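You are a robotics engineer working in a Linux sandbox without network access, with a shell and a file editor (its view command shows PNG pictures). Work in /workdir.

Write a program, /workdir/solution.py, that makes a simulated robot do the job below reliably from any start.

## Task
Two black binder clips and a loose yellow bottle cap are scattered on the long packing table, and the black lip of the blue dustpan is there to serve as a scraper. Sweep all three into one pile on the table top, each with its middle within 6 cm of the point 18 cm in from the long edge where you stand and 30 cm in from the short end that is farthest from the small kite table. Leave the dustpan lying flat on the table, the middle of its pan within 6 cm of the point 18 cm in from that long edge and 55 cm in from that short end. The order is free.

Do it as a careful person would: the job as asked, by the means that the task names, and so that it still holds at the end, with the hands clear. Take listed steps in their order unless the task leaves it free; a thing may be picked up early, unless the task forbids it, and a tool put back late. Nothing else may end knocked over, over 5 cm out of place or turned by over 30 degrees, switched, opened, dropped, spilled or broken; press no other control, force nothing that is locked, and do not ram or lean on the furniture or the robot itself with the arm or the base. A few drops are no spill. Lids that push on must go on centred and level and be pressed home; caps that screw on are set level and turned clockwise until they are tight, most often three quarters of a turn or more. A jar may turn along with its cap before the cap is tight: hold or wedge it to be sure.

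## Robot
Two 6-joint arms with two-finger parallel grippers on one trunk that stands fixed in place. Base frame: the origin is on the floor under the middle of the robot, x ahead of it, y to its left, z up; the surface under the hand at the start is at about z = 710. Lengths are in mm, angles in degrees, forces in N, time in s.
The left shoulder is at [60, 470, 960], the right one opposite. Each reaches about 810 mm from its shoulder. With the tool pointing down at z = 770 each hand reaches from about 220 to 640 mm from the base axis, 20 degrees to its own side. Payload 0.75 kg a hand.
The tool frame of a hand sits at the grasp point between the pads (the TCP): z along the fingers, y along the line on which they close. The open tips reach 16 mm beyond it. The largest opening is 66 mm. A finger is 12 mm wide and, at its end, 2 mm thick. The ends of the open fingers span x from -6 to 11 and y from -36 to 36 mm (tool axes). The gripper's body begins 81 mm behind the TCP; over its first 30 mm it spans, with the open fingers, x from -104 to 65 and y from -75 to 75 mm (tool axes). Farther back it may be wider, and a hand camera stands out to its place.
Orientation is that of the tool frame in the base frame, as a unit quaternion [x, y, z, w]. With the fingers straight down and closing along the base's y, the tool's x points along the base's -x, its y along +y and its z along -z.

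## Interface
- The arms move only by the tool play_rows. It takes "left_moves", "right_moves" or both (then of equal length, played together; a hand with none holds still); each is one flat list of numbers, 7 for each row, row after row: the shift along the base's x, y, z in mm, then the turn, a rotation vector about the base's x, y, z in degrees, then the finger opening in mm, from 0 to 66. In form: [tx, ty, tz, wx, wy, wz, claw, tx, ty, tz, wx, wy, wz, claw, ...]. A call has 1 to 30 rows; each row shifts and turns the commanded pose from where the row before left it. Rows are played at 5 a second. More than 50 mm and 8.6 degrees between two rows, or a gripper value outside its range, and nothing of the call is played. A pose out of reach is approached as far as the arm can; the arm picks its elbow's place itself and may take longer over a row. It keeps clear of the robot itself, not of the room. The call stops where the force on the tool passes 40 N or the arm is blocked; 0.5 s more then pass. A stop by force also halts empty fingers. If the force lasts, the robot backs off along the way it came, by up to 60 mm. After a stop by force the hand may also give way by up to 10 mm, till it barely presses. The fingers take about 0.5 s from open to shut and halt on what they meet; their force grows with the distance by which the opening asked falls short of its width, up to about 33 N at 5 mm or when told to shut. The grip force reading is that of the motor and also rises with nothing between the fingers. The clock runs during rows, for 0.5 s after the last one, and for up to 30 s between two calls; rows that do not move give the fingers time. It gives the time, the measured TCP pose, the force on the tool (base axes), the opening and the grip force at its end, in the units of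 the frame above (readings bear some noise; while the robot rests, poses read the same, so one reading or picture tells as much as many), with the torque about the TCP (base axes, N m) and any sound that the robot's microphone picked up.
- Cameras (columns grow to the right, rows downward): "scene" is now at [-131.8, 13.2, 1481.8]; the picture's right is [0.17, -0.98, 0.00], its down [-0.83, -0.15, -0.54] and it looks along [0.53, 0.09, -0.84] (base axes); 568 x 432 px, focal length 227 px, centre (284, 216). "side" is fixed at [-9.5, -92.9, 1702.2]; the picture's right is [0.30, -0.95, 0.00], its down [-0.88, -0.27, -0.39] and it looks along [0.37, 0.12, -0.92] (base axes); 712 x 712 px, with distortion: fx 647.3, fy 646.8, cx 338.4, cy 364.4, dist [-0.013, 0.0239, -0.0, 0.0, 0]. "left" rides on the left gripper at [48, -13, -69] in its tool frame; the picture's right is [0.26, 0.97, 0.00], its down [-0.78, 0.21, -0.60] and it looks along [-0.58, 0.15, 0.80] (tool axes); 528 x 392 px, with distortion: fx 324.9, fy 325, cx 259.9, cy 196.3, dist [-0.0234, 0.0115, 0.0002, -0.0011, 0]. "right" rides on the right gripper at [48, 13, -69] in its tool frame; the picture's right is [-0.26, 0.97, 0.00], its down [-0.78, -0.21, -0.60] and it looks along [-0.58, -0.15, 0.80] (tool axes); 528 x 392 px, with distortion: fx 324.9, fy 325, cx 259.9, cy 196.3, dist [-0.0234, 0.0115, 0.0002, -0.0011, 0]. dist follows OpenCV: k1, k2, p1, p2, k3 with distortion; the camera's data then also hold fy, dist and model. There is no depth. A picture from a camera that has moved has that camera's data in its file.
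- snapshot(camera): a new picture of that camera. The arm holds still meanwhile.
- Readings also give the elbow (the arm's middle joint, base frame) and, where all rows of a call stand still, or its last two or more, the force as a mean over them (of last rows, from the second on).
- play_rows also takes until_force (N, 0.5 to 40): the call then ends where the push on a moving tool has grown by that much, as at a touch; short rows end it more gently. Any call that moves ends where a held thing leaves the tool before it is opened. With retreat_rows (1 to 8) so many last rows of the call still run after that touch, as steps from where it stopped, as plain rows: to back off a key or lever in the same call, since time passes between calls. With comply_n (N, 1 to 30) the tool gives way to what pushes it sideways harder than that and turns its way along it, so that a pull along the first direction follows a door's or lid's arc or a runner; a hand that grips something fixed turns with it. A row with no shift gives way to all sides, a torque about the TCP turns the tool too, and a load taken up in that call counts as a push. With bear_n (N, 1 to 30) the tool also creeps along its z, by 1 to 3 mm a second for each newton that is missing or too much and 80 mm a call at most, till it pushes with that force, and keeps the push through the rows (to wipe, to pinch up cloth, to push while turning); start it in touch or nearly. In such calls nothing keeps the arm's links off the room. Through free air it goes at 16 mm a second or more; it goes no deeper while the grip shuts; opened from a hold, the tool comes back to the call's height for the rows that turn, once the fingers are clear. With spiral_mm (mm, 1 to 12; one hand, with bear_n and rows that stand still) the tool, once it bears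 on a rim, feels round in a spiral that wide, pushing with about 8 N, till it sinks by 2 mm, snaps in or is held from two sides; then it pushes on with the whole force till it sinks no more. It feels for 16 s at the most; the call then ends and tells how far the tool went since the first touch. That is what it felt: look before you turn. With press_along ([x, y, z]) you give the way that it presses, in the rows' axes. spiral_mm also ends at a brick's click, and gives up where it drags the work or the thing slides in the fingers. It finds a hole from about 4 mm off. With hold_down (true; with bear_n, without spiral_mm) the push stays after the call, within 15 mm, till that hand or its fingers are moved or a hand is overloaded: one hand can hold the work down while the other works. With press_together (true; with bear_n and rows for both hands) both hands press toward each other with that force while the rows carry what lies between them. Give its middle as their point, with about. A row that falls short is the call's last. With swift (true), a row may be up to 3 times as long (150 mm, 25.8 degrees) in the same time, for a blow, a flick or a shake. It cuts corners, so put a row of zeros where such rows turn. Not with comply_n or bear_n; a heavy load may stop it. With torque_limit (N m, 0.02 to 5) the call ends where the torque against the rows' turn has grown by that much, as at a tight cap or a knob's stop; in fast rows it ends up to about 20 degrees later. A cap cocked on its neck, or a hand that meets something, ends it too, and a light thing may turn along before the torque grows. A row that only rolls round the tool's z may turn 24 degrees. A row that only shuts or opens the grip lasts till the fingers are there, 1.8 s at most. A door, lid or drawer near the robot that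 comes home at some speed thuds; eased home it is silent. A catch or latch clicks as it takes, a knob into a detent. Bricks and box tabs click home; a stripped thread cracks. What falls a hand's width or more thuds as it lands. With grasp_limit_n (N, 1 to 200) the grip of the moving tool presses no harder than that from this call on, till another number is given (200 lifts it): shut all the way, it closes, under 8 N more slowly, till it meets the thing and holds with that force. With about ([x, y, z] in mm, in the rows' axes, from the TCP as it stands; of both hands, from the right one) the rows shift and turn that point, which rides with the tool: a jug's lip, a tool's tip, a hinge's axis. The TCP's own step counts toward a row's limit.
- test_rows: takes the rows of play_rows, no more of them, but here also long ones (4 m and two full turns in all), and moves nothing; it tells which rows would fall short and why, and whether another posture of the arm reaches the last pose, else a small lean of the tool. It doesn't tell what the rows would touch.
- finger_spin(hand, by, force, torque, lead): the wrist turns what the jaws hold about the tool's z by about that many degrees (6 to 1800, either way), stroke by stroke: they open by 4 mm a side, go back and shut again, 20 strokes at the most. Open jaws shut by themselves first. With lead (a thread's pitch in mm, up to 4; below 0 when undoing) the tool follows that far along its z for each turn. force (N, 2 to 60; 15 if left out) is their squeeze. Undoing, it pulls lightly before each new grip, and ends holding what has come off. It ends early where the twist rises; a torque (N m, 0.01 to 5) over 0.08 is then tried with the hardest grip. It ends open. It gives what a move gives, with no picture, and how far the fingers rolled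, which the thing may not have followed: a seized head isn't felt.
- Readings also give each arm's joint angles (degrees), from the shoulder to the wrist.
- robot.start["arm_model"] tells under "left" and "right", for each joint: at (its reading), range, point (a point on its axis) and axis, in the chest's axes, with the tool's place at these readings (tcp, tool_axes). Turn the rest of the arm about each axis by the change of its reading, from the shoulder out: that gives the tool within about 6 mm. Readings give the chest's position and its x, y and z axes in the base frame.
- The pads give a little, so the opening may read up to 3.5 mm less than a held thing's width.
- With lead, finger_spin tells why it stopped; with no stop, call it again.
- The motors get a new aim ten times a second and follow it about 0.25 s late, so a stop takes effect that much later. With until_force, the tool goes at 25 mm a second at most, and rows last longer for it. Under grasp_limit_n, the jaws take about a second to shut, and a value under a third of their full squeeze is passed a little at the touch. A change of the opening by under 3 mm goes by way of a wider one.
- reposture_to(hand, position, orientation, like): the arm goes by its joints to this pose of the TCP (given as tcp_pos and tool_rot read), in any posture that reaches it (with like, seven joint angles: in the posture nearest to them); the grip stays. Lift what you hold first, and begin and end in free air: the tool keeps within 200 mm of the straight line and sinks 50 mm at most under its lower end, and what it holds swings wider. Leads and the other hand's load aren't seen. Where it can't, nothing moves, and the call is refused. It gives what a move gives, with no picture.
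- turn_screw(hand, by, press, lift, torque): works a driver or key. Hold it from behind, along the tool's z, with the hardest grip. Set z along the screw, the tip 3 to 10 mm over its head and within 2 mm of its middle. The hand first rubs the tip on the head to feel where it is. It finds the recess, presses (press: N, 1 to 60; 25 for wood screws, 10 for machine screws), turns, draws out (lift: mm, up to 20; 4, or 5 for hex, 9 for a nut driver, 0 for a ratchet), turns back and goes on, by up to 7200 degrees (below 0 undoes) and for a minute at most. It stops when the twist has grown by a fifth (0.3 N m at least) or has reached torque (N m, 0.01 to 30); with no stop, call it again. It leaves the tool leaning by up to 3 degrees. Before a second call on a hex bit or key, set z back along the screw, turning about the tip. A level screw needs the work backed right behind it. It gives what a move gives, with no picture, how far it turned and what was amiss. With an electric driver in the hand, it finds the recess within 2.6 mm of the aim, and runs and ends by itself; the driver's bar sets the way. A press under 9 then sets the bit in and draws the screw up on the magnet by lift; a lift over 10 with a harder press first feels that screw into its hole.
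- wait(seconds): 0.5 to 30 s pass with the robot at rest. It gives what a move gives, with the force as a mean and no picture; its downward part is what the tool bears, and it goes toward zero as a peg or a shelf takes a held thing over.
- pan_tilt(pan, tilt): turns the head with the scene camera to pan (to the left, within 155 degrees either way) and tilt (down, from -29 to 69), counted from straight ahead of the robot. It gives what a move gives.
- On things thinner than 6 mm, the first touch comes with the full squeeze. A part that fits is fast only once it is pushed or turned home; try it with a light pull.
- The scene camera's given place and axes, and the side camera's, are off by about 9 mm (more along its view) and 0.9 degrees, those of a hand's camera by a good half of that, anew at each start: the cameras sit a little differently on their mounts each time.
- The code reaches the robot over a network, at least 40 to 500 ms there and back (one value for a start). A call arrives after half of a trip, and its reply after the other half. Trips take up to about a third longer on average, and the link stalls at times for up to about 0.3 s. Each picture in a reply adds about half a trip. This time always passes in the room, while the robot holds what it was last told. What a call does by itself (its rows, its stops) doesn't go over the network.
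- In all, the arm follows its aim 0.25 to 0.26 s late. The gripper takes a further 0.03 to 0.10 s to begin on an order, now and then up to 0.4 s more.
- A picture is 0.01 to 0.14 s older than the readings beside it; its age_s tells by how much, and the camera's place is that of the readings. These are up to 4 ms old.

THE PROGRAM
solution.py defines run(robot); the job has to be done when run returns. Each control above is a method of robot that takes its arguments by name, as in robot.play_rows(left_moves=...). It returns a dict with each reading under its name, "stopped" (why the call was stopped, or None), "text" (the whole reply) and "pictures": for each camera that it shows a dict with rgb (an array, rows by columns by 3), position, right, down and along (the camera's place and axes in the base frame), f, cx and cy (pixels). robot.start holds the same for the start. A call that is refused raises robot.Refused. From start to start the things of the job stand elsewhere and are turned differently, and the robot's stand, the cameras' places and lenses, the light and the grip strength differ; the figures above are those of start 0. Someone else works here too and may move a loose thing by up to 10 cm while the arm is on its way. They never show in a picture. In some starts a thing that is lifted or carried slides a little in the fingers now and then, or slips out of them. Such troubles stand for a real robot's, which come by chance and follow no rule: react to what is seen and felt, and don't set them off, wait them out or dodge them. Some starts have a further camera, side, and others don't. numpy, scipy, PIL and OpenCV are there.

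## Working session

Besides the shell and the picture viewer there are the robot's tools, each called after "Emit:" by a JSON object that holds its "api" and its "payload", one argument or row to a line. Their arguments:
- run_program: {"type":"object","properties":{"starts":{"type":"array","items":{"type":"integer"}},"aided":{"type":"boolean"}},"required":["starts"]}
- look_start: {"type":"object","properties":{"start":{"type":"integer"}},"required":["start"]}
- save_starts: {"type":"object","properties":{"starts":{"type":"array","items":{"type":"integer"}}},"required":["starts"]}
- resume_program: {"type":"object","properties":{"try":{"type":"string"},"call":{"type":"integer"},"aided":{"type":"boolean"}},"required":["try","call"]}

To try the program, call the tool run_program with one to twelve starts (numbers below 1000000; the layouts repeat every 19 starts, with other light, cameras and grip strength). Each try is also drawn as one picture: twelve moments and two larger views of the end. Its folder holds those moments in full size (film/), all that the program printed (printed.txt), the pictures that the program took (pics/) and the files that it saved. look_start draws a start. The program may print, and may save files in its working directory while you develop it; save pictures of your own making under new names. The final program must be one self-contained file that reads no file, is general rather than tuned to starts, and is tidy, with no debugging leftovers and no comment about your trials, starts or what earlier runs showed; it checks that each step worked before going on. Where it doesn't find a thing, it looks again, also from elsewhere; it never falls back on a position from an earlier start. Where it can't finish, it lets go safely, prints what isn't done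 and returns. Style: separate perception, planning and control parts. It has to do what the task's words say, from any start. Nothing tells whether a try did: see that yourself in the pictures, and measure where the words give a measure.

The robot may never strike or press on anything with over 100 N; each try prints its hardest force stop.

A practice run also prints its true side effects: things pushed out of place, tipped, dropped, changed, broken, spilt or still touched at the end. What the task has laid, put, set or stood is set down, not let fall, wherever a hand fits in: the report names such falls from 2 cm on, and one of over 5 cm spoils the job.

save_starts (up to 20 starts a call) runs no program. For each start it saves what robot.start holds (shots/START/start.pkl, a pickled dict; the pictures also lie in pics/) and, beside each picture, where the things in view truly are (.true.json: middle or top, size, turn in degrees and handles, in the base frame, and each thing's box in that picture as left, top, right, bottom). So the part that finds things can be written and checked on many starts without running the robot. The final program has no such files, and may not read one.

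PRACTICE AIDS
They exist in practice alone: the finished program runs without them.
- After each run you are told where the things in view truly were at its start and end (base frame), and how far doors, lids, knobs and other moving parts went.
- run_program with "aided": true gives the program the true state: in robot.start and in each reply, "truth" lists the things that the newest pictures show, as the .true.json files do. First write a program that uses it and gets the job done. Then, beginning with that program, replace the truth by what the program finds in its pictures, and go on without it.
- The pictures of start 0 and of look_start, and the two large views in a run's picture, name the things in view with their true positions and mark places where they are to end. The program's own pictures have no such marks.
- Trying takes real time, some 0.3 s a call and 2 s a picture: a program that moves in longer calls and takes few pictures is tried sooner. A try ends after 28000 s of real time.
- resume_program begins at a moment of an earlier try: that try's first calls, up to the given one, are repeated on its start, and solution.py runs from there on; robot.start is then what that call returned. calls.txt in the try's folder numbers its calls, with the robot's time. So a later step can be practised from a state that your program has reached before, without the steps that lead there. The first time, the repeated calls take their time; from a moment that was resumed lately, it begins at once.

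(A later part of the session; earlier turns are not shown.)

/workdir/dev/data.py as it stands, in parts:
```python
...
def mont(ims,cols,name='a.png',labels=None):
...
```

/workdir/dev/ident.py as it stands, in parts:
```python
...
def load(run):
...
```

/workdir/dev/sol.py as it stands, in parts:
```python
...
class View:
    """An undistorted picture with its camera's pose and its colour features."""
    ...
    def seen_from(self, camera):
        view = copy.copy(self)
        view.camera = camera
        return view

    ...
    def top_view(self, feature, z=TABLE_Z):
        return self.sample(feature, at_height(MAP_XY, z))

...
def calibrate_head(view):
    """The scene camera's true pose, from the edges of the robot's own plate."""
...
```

```bash
cd /workdir; cut -c1-160 runs/012_start17/dbg.txt; cut -c1-160 runs/012_start7/dbg.txt
```

```text
  5   9.5 TABLE pile (307.6,137.8) yaw 0.11
  7   9.5 SEEN clip(386,0):158 clip(346,326):192 cap(214,19):150
  7   9.5 PICK pan lip (311,-147) yaw 89.7 true (310,-146) 90.0
 10  14.9   over (-0.8,0.7,-1.4) (1.3,0.0,0.1)
 13  21.1     r 3 tcp(311,-383,750) op22 F8 lip(310,-147) z(0,0) y90 p0 rel(0,-8,0) g(-236,1,40) l(220,30) b(335,320) b(403,6)
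 14  22.9     r 5 tcp(348,-375,778) op22 F11 lip(345,-144) z(0,0) y90 p6 rel(-1,-15,-1) g(-238,1,40)
 15  27.1     r 17 tcp(348,-324,945) op22 F11 lip(343,-139) z(78,77) y91 p31 rel(1,-39,-2) g(-240,0,38)
 16  27.1   hold (-1.8,5.9,0.1) (-0.0,-0.9,2.0) hinge 39.1
 17  27.1 SEEN clip(386,0):158 clip(346,326):192 cap(214,19):151
 17  27.1 SWEEP right drag (175,-66)->(279,-54) yaw -173 pitch 42 swoop 70 score 99 exp (386,0) (346,326) (298,29)
 18  35.3     r 28 tcp(395,-55,962) op22 F25 lip(239,-76) z(63,64) y-173 p40 rel(0,-38,0) g(-242,-2,40)
 19  35.3   hold (-5.4,-8.7,1.4) (-0.5,-0.1,-0.1) hinge 39.6
 20  37.7     r 6 tcp(331,-45,928) op22 F24 lip(175,-68) z(30,29) y-172 p40 rel(1,-39,0) g(-242,-3,39)
 21  39.5     r 5 tcp(330,-44,899) op22 F21 lip(175,-63) z(-1,-1) y-174 p40 rel(-1,-35,1) g(-242,-3,41)
 22  41.2     r 5 tcp(381,-35,897) op22 F22 lip(224,-55) z(0,0) y-173 p40 rel(-1,-32,0) g(-241,-2,41) l(247,33) b(335,320) b(403,6)
 23  43.0     r 5 tcp(436,-33,896) op22 F26 lip(277,-53) z(1,0) y-173 p39 rel(0,-31,0) g(-241,-3,41) l(300,35) b(335,320) b(403,6)
 24  44.1     r 2 tcp(414,-39,897) op22 F28 lip(257,-57) z(0,0) y-174 p39 rel(0,-31,1) g(-241,-2,41)
 25  46.5     r 8 tcp(413,-33,961) op22 F32 lip(258,-54) z(61,62) y-173 p41 rel(0,-38,0) g(-243,-3,41)
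 26  46.5   hold (-2.4,-1.0,1.8) (-0.3,-0.0,0.1) hinge 40.1
 27  48.7     r 5 tcp(412,-157,937) op22 F24 lip(219,-178) z(77,77) y-174 p28 rel(0,-39,1) g(-242,-1,40)
 28  48.7   hold (2.4,-1.4,-1.5) (2.1,0.3,0.7) hinge 39.7
 28  48.7 SEEN cap(302,33):104 clip(386,0):158 clip(346,326):192
 28  48.7 SWEEP right push (382,-65)->(306,102) yaw 114 pitch 36 swoop 0 score 192 exp (270,103) (327,129) (346,326)
 29  53.3     r 13 tcp(464,-215,955) op22 F10 lip(393,-65) z(67,62) y114 p37 rel(-2,-41,0) g(-241,-1,41)
 30  53.3   hold (-0.4,8.2,2.0) (-0.3,0.8,-1.0) hinge 43.0
 31  55.3     r 4 tcp(461,-223,907) op22 F4 lip(385,-66) z(23,29) y117 p34 rel(3,-41,-2) g(-242,0,40)
 32  57.0     r 4 tcp(466,-223,879) op22 F12 lip(391,-63) z(0,0) y114 p33 rel(0,-38,-1) g(-241,-1,42)
 33  59.4     r 8 tcp(427,-137,879) op22 F19 lip(354,23) z(-1,-1) y114 p34 rel(-1,-36,0) g(-241,-1,42) l(300,35) b(335,320) b(383,49)
 34  61.7     r 8 tcp(388,-50,879) op22 F22 lip(316,108) z(-1,-1) y113 p34 rel(0,-34,1) g(-239,-1,42) l(270,105) b(335,320) b(343,134)
 35  62.9     r 2 tcp(392,-71,876) op22 F25 lip(316,91) z(0,0) y114 p32 rel(1,-32,0) g(-240,-1,42) l(269,106) b(335,320) b(342,135)
 36  65.2     r 8 tcp(401,-69,958) op22 F10 lip(337,66) z(51,52) y115 p42 rel(0,-43,-1) g(-243,-1,44)
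 37  65.2   hold (2.8,-0.5,-3.9) (-0.1,0.2,0.6) hinge 43.8
 38  65.2   hold (2.5,-2.2,-3.0) (0.1,-0.2,0.1) hinge 42.7
 38  65.2 SEEN cap(271,104):49 clip(326,128):20 clip(346,326):191
 38  65.2 LAY right lip (340,-262) yaw -90 lean 8 slide (0)
 39  74.2     r 30 tcp(356,-90,950) op22 F20 lip(431,-240) z(49,53) y-61 p38 rel(1,-45,2) g(-249,2,42)
 40  76.0     r 5 tcp(348,-93,948) op22 F20 lip(343,-269) z(57,62) y-90 p35 rel(1,-44,1) g(-248,1,42)
 41  76.0   hold (-1.5,-10.3,3.9) (0.0,-0.4,-0.5) hinge 45.4
 42  79.4     r 11 tcp(349,-53,836) op22 F19 lip(341,-270) z(-1,-1) y-92 p20 rel(0,-29,1) g(-247,1,44)
 43  81.6     r 7 tcp(348,-22,769) op22 F22 lip(345,-262) z(0,0) y-90 p3 rel(0,-11,1) g(-243,0,44)
 44  82.7     r 2 tcp(350,-16,754) op22 F24 lip(345,-259) z(0,0) y-90 p0 rel(0,-8,1) g(-243,0,44)
 48  92.6 SEEN cap(271,104):49 clip(326,128):20 clip(346,326):192
 48  92.6 PICK pan lip (348,-257) yaw -90.5 true (345,-259) -91.0
 52  98.1   over (7.1,0.4,0.8) (-2.1,1.4,0.5)
 55 104.5     l 3 tcp(342,-25,750) op22 F12 lip(345,-260) z(0,0) y-89 p0 rel(0,-24,-1) g(-235,-1,40)
 56 105.9     l 3 tcp(344,-29,774) op22 F11 lip(344,-259) z(0,0) y-89 p5 rel(0,-30,-1) g(-235,0,41)
 57 109.0     l 12 tcp(344,-46,898) op22 F11 lip(343,-260) z(78,78) y-89 p17 rel(0,-41,0) g(-237,1,39)
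 58 109.0   hold (-14.1,-5.0,6.6) (-0.0,-2.2,1.0) hinge 43.1
 58 109.0 SEEN cap(271,104):50 clip(326,128):20 clip(346,326):191
 58 109.0 SWEEP left drag (259,31)->(298,56) yaw -148 pitch 42 swoop 0 score 82 exp (294,118) (326,128) (346,326)
 59 115.1     l 21 tcp(388,117,949) op22 F24 lip(263,49) z(33,40) y-149 p43 rel(1,-46,2) g(-242,-1,48)
 60 115.1   hold (-1.3,0.4,-11.7) (1.5,1.0,-0.6) hinge 46.5
 61 116.7     l 2 tcp(388,114,934) op22 F23 lip(261,34) z(28,29) y-147 p41 rel(0,-45,0) g(-241,-1,48)
 62 118.7     l 5 tcp(391,116,903) op22 F21 lip(262,33) z(0,0) y-147 p40 rel(0,-42,0) g(-242,-1,49)
 63 119.9     l 2 tcp(408,124,901) op22 F17 lip(276,42) z(0,0) y-148 p39 rel(0,-39,1) g(-241,-1,49) l(274,109) b(335,320) b(342,135)
 64 121.3     l 3 tcp(428,140,901) op22 F18 lip(297,59) z(0,0) y-148 p39 rel(0,-37,1) g(-240,-2,49) l(296,124) b(335,320) b(342,135)
 65 122.4     l 2 tcp(412,133,901) op22 F21 lip(281,52) z(0,0) y-148 p39 rel(-1,-37,0) g(-241,-1,49) l(297,125) b(335,320) b(342,135)
 66 124.8     l 8 tcp(411,124,955) op22 F11 lip(286,41) z(50,46) y-147 p41 rel(-1,-46,0) g(-243,-1,49)
 67 124.8   hold (2.0,1.0,-1.9) (-0.2,-0.1,0.1) hinge 46.4
 68 126.8     l 4 tcp(480,205,963) op22 F23 lip(363,128) z(48,50) y-146 p43 rel(1,-46,-1) g(-242,-1,49)
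 69 126.8   hold (-4.0,-0.1,2.1) (0.1,0.0,0.7) hinge 47.1
 69 126.8 SEEN cap(302,123):16 clip(329,129):23 clip(346,326):191
 69 126.8 SWEEP left push (362,381)->(301,173) yaw -106 pitch 42 swoop 0 score -1 exp (302,123) (329,129) (296,158)
 70 130.7     l 12 tcp(406,530,955) op22 F14 lip(363,389) z(47,49) y-106 p41 rel(0,-46,0) g(-241,-1,51)
 71 130.7   hold (-5.3,0.1,0.2) (-0.3,-0.9,-1.4) hinge 45.4
 72 132.4     l 2 tcp(408,534,932) op22 F5 lip(367,394) z(21,24) y-105 p41 rel(1,-46,-1) g(-241,-1,51)
 73 134.1     l 5 tcp(409,531,903) op22 F14 lip(371,385) z(0,0) y-104 p39 rel(1,-40,-1) g(-240,-1,51)
 74 136.7     l 9 tcp(384,427,901) op22 F13 lip(343,278) z(0,0) y-105 p38 rel(0,-37,-1) g(-240,0,51) l(297,125) b(332,253) b(342,135)
 75 139.3     l 9 tcp(355,318,900) op22 F12 lip(312,168) z(-1,-1) y-105 p38 rel(1,-35,-1) g(-241,0,51) l(291,102) b(302,142) b(343,132)
 76 140.4     l 2 tcp(356,338,901) op22 F15 lip(312,188) z(0,1) y-105 p38 rel(0,-35,-1) g(-241,1,50)
 77 142.6     l 7 tcp(359,339,969) op22 F11 lip(318,189) z(68,67) y-105 p39 rel(1,-36,-1) g(-241,0,50)
 78 142.6   hold (3.7,-0.9,-0.7) (-0.2,-0.6,0.2) hinge 36.0
 79 142.6   hold (1.1,1.1,-1.8) (-0.1,-0.3,-0.4) hinge 35.7
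 79 142.6 SEEN cap(293,100):40 clip(324,126):20 clip(307,154):15
 79 142.6 LAY left lip (278,-226) yaw -105 lean 24 slide (70)
 80 147.1     l 13 tcp(413,-10,911) op22 F29 lip(359,-198) z(47,54) y-104 p26 rel(1,-47,0) g(-242,1,49)
 81 147.1   hold (0.1,-4.9,-1.3) (-0.1,-0.2,-0.4) hinge 47.4
 82 150.1     l 9 tcp(406,-15,818) op22 F14 lip(351,-230) z(0,3) y-103 p14 rel(0,-38,-2) g(-240,0,49)
 83 152.9     l 10 tcp(349,6,777) op22 F22 lip(298,-224) z(3,0) y-102 p3 rel(-1,-28,-2) g(-240,0,51)
 84 154.1     l 2 tcp(345,5,760) op22 F10 lip(293,-227) z(0,0) y-102 p0 rel(-1,-24,-2) g(-239,0,50)
 88 161.3 SEEN cap(293,100):40 clip(306,152):13 clip(324,124):21
 88 161.3 END l(291,102) b(302,142) b(343,132) pan middle (13,0)
  5   9.0 TABLE pile (356.1,89.7) yaw 0.31
  6   9.0 SEEN cap(272,-21):138 clip(432,307):230 clip(436,38):95
  6   9.0 PICK pan lip (306,-453) yaw -92.9 true (304,-457) -92.9
  9  17.6   over (3.3,-2.7,4.0) (0.1,2.9,-3.8)
 12  23.1     r 3 tcp(313,-217,746) op20 F4 lip(303,-457) z(0,0) y-92 p0 rel(0,-8,0) g(-240,-3,36) l(270,-20) b(422,299) b(447,51)
 13  24.9     r 5 tcp(351,-217,771) op20 F13 lip(340,-455) z(18,18) y-92 p1 rel(0,-9,0) g(-239,-2,36)
 14  28.9     r 17 tcp(348,-274,940) op20 F12 lip(339,-508) z(188,183) y-92 p1 rel(-1,-10,-1) g(-236,1,37)
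 15  28.9   hold (-3.6,1.4,-1.6) (-0.0,-0.8,1.5) hinge 11.0
 15  28.9 SEEN cap(272,-21):138 clip(432,307):230 clip(436,37):95
 15  28.9 SWEEP right push (432,-61)->(337,14) yaw 141 pitch 49 swoop 0 score 95 exp (272,-21) (432,307) (374,86)
 16  36.5     r 30 tcp(433,-219,962) op20 F25 lip(504,-72) z(103,82) y60 p34 rel(-1,-11,-2) g(-225,3,37)
 17  40.9     r 19 tcp(529,-136,975) op20 F27 lip(428,-72) z(65,61) y142 p47 rel(0,-10,-1) g(-230,-8,49)
 18  40.9   hold (-4.1,-8.3,1.3) (-0.1,0.1,-0.0) hinge 11.8
 19  42.4     r 3 tcp(534,-129,943) op20 F3 lip(433,-62) z(31,35) y143 p46 rel(2,-10,-1) g(-229,-9,48)
 20  43.9     r 4 tcp(532,-128,911) op20 F5 lip(434,-61) z(0,0) y140 p46 rel(0,-7,0) g(-228,-9,51)
 21  45.5     r 5 tcp(487,-87,911) op20 F24 lip(391,-22) z(0,0) y141 p47 rel(-1,-5,0) g(-227,-10,51) l(270,-20) b(422,299) b(439,59)
 22  47.2     r 5 tcp(436,-51,911) op20 F26 lip(342,14) z(0,0) y141 p47 rel(-1,-3,0) g(-225,-8,51) l(270,-20) b(422,299) b(389,95)
 23  48.4     r 2 tcp(448,-64,906) op20 F30 lip(346,6) z(2,0) y140 p45 rel(0,-1,0) g(-225,-9,51)
 24  50.4     r 7 tcp(455,-63,972) op20 F10 lip(350,4) z(67,66) y143 p44 rel(1,-1,0) g(-227,-9,51)
 25  50.4   hold (2.0,-2.8,-1.3) (0.6,-0.5,-0.0) hinge 2.7
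 26  50.4   hold (1.1,-1.4,-1.0) (0.4,-0.3,0.3) hinge 2.3
 26  50.4 SEEN cap(273,-21):138 clip(432,307):229 clip(377,83):22
 26  50.4 LAY right lip (357,-278) yaw -90 lean 8 slide (0)
 27  59.2     r 30 tcp(381,-208,974) op20 F23 lip(555,-196) z(117,111) y4 p33 rel(0,-6,-1) g(-228,4,31)
 28  64.2     r 22 tcp(356,-51,974) op20 F20 lip(355,-270) z(159,175) y-89 p15 rel(4,-4,0) g(-237,-3,33)
 29  64.2   hold (0.8,8.8,3.7) (0.0,1.0,1.6) hinge 5.5
 30  68.5     r 17 tcp(352,-48,789) op20 F18 lip(345,-283) z(28,18) y-93 p5 rel(-3,-4,3) g(-239,-4,35)
 31  70.0     r 4 tcp(353,-41,761) op20 F21 lip(347,-283) z(24,34) y-92 p-3 rel(2,-5,2) g(-241,-4,36)
 32  71.0     r 2 tcp(355,-38,746) op20 F20 lip(346,-279) z(-1,-1) y-92 p0 rel(0,-9,3) g(-241,-4,35)
 37  80.2 SEEN cap(272,-21):138 clip(432,307):229 clip(380,85):24
 37  80.2 PICK pan lip (347,-275) yaw -93.0 true (346,-278) -92.9
 40  84.8   over (0.5,3.6,-4.9) (1.8,-1.5,-2.0)
 45  91.9     l 3 tcp(360,-42,752) op22 F8 lip(346,-278) z(0,0) y-92 p0 rel(0,-23,1) g(-236,2,42)
 46  93.1     l 3 tcp(362,-52,780) op22 F11 lip(344,-283) z(0,0) y-93 p6 rel(0,-31,1) g(-238,2,42)
 47  96.2     l 12 tcp(355,-65,903) op22 F12 lip(343,-287) z(93,93) y-93 p14 rel(0,-38,0) g(-240,0,42)
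 48  96.2   hold (-4.0,-11.9,4.3) (-0.1,-2.6,0.6) hinge 39.7
 48  96.2 SEEN cap(273,-21):138 clip(433,307):230 clip(377,82):22
 48  96.2 SWEEP left push (377,388)->(291,147) yaw -109 pitch 42 swoop 0 score 137 exp (273,-21) (361,105) (377,82)
 49  98.0     l 22 tcp(355,-66,914) op0 F17 lip(351,-254) z(0,16) y-93 p0 rel(7,-24,-1) g(-188,-20,195) STOP stopped in row 1 (left hand): the held thing left t
 54 104.0 SEEN cap(272,-21):138 clip(432,307):230 clip(380,86):24
 54 104.0 PICK pan lip (355,-253) yaw -93.9 true (351,-254) -93.2
 57 108.4   over (-1.7,1.8,-14.2) (1.5,-4.9,-2.3)
 60 113.7     l 3 tcp(372,-22,764) op21 F12 lip(352,-254) z(0,16) y-93 p0 rel(3,-24,-1) g(-233,1,46) l(273,-19) b(422,299) b(389,95)
 61 114.9     l 3 tcp(375,-25,786) op22 F11 lip(356,-252) z(0,7) y-93 p6 rel(2,-31,0) g(-235,1,45)
 62 117.9     l 12 tcp(371,-40,914) op22 F12 lip(354,-255) z(91,97) y-93 p16 rel(1,-40,0) g(-238,0,45)
 63 119.8     l 6 tcp(361,-4,953) op22 F19 lip(439,-167) z(85,81) y-65 p31 rel(-1,-42,2) g(-238,-1,42)
 64 119.8   hold (2.9,-5.4,13.8) (0.1,-0.1,0.5) hinge 42.5
 64 119.8 SEEN cap(275,-20):136 clip(433,307):230 clip(377,82):22
 64 119.8 SWEEP left drag (297,-90)->(366,23) yaw -121 pitch 42 swoop 0 score 139 exp (334,77) (433,307) (377,82)
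 65 123.7     l 10 tcp(370,38,961) op22 F2 lip(280,-99) z(70,78) y-121 p37 rel(1,-38,1) g(-237,-1,43)
 66 123.7   hold (-3.2,-0.9,-3.0) (0.3,0.5,-0.4) hinge 40.0
 67 125.2     l 3 tcp(377,43,930) op22 F7 lip(293,-85) z(32,37) y-122 p40 rel(1,-38,1) g(-237,-1,43)
 68 126.8     l 5 tcp(375,36,902) op22 F29 lip(297,-85) z(0,2) y-122 p42 rel(1,-38,1) g(-236,-1,42)
 69 128.6     l 6 tcp(406,96,900) op22 F28 lip(328,-28) z(0,2) y-121 p42 rel(0,-35,1) g(-235,-1,42) l(299,23) b(422,299) b(389,95)
 70 130.4     l 6 tcp(443,153,900) op22 F26 lip(367,29) z(0,0) y-122 p42 rel(0,-34,0) g(-235,-1,41) l(337,85) b(422,299) b(389,95)
 71 131.4     l 2 tcp(437,138,902) op22 F24 lip(363,18) z(-1,-1) y-121 p43 rel(0,-35,1) g(-235,-1,42)
 72 133.6     l 8 tcp(429,133,961) op22 F11 lip(348,3) z(69,65) y-123 p40 rel(-2,-38,2) g(-236,-1,42)
 73 133.6   hold (0.4,0.3,1.9) (0.2,0.3,-0.1) hinge 39.2
 74 135.7     l 6 tcp(478,126,943) op22 F19 lip(470,-58) z(76,79) y-92 p29 rel(1,-39,0) g(-238,-1,43)
 75 135.7   hold (-1.4,0.2,0.7) (-0.0,-0.3,0.5) hinge 39.5
 75 135.7 SEEN cap(341,84):16 clip(377,82):22 clip(432,307):229
 75 135.7 SWEEP left push (376,388)->(291,146) yaw -109 pitch 42 swoop 0 score 135 exp (341,84) (377,82) (361,105)
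 76 139.9     l 15 tcp(425,526,967) op22 F19 lip(375,373) z(84,77) y-109 p37 rel(-1,-37,0) g(-236,1,41)
 77 139.9   hold (-12.8,-5.8,5.8) (-0.3,-0.9,-0.2) hinge 33.2
 78 141.6     l 4 tcp(433,538,922) op22 F5 lip(385,409) z(16,18) y-109 p45 rel(0,-37,0) g(-236,0,40)
 79 143.0     l 4 tcp(435,536,893) op21 F18 lip(385,392) z(-1,2) y-108 p40 rel(1,-28,0) g(-235,0,40)
 80 145.8     l 11 tcp(398,412,893) op22 F16 lip(348,271) z(0,0) y-110 p40 rel(0,-27,1) g(-233,-1,42) l(337,85) b(409,220) b(389,95)
 81 148.6     l 11 tcp(356,288,892) op22 F16 lip(306,144) z(1,0) y-110 p39 rel(-1,-24,1) g(-232,-2,42) l(337,85) b(367,94) b(376,66)
 82 149.6     l 2 tcp(358,304,891) op22 F17 lip(304,160) z(-1,2) y-110 p39 rel(-1,-23,1) g(-233,-2,42) l(337,85) b(367,93) b(376,65)
 83 151.8     l 8 tcp(364,307,971) op22 F12 lip(324,209) z(45,52) y-109 p53 rel(1,-37,1) g(-234,-2,41)
 84 151.8   hold (8.0,-5.7,2.3) (0.2,0.4,-0.8) hinge 39.0
 85 151.8   hold (0.1,0.2,0.1) (-0.0,-0.0,0.0) hinge 39.0
 85 151.8 SEEN cap(342,84):14 clip(368,55):36 clip(370,102):18
 85 151.8 SWEEP left drag (386,-14)->(371,47) yaw -75 pitch 42 swoop 0 score 101 exp (342,84) (363,75) (370,102)
 86 154.6     l 7 tcp(358,138,957) op22 F20 lip(389,-1) z(49,57) y-75 p43 rel(2,-40,0) g(-237,-2,41)
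 87 154.6   hold (2.1,-0.9,-0.6) (-0.0,0.2,1.4) hinge 41.5
 88 156.1     l 3 tcp(356,132,922) op22 F6 lip(388,-15) z(20,29) y-76 p40 rel(2,-40,2) g(-237,-3,42)
 89 157.5     l 4 tcp(355,133,892) op22 F19 lip(389,-23) z(0,6) y-77 p38 rel(1,-36,2) g(-236,-2,42)
 90 158.7     l 3 tcp(346,162,890) op22 F20 lip(382,8) z(0,1) y-76 p38 rel(0,-32,1) g(-235,-2,43)
 91 159.9     l 3 tcp(339,196,890) op22 F20 lip(373,41) z(0,2) y-77 p38 rel(-1,-30,2) g(-235,-2,43) l(334,87) b(363,116) b(370,91)
 92 160.9     l 2 tcp(349,175,890) op21 F18 lip(387,23) z(0,-1) y-76 p38 rel(-1,-31,2) g(-235,-2,43) l(334,87) b(363,117) b(370,91)
 93 162.9     l 7 tcp(344,172,950) op21 F12 lip(375,25) z(55,49) y-80 p41 rel(-3,-40,4) g(-237,-2,43)
 94 162.9   hold (-0.9,0.9,1.1) (-0.0,-0.0,-0.8) hinge 41.5
 95 164.6     l 4 tcp(444,168,927) op21 F17 lip(483,-15) z(67,63) y-78 p28 rel(-1,-40,2) g(-237,0,43)
 96 164.6   hold (-2.2,1.1,-1.6) (0.1,-0.4,0.1) hinge 40.9
 96 164.6 SEEN cap(339,86):17 clip(367,77):16 clip(367,125):36
 96 164.6 SWEEP left drag (431,162)->(396,113) yaw 53 pitch 49 swoop 0 score 83 exp (339,86) (367,77) (356,110)
 97 170.1     l 22 tcp(369,67,963) op21 F30 lip(437,177) z(55,38) y52 p48 rel(-3,-42,-1) g(-240,1,42)
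 98 170.1   hold (7.0,0.5,-6.2) (2.2,2.9,0.7) hinge 41.2
 99 171.4     l 2 tcp(360,65,946) op21 F26 lip(437,160) z(23,27) y52 p49 rel(0,-42,1) g(-240,0,42)
100 172.8     l 4 tcp(358,66,917) op21 F19 lip(437,166) z(1,0) y51 p48 rel(-1,-37,1) g(-239,0,42)
101 174.0     l 3 tcp(346,45,910) op21 F21 lip(430,153) z(-1,-1) y51 p45 rel(-1,-33,1) g(-239,0,44)
102 175.2     l 3 tcp(325,17,912) op21 F21 lip(408,124) z(0,0) y52 p45 rel(-1,-31,1) g(-239,0,44) l(328,84) b(356,106) b(366,81)
103 176.3     l 2 tcp(334,32,913) op21 F26 lip(417,138) z(0,1) y52 p46 rel(0,-31,1) g(-239,0,44) l(328,84) b(356,106) b(365,80)
104 178.5     l 8 tcp(341,35,968) op21 F13 lip(420,127) z(41,50) y53 p50 rel(1,-42,1) g(-241,1,42)
105 178.5   hold (-3.8,1.2,6.3) (0.8,1.0,1.6) hinge 45.0
106 179.7     l 2 tcp(362,82,954) op21 F26 lip(458,196) z(49,58) y53 p41 rel(2,-42,3) g(-239,1,41)
107 179.7   hold (-2.1,-2.5,5.9) (0.6,0.9,1.1) hinge 44.2
107 179.7 SEEN cap(333,83):24 clip(355,115):24 clip(361,70):20
107 179.7 LAY left lip (388,-274) yaw -75 lean 24 slide (0)
108 185.4     l 23 tcp(342,-72,888) op21 F23 lip(383,-282) z(59,57) y-78 p17 rel(-1,-40,3) g(-240,1,51)
109 185.4   hold (-2.4,1.0,-9.7) (0.6,-2.6,-2.3) hinge 42.1
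110 187.9     l 8 tcp(343,-61,802) op21 F8 lip(391,-282) z(1,3) y-77 p9 rel(1,-34,1) g(-237,2,52)
111 189.3     l 4 tcp(338,-49,765) op22 F8 lip(392,-278) z(0,4) y-76 p0 rel(1,-24,1) g(-235,2,53)
112 190.4     l 2 tcp(341,-52,762) op22 F15 lip(394,-282) z(-1,0) y-76 p0 rel(1,-26,2) g(-235,3,52)
117 196.8 SEEN cap(332,82):24 clip(358,117):27 clip(361,69):21
117 196.8 END l(328,84) b(356,106) b(365,80) pan middle (9,-3)
```

```bash
cd /workdir/dev && cat > ends.py <<'E'
# first and last scene picture of runs, as top views
from sol import *
from data import mont
import pickle,sys,glob
ims=[];lab=[]
for d in sorted(sum([glob.glob('/workdir/runs/'+a) for a in sys.argv[1:]],[])):
    L=pickle.load(open(d+'/log.pkl','rb')); S=[l['pictures']['scene'] for n,kw,l,h in L if n=='snapshot' and kw['camera']=='scene']
    cam=calibrate_head(View(S[0]))
    for p in (S[0],S[-1]):
        v=View(p).seen_from(cam); o=np.dstack([v.top_view(p['rgb'][...,i]) for i in range(3)]); w=v.top_view(v.warmth)
        o=np.clip(o*200/np.percentile(o[100:300,300:500,0],70),0,255); o[...,2]+=np.clip((0.95-w)*200,0,50); ims.append(np.clip(o,0,255).astype(np.uint8)[::-1,::-1][40:320,60:510]); lab.append(d.split('/')[-1])
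mont(ims,4,labels=lab)
E
python ends.py '012*'
```

```text
(no output)
```

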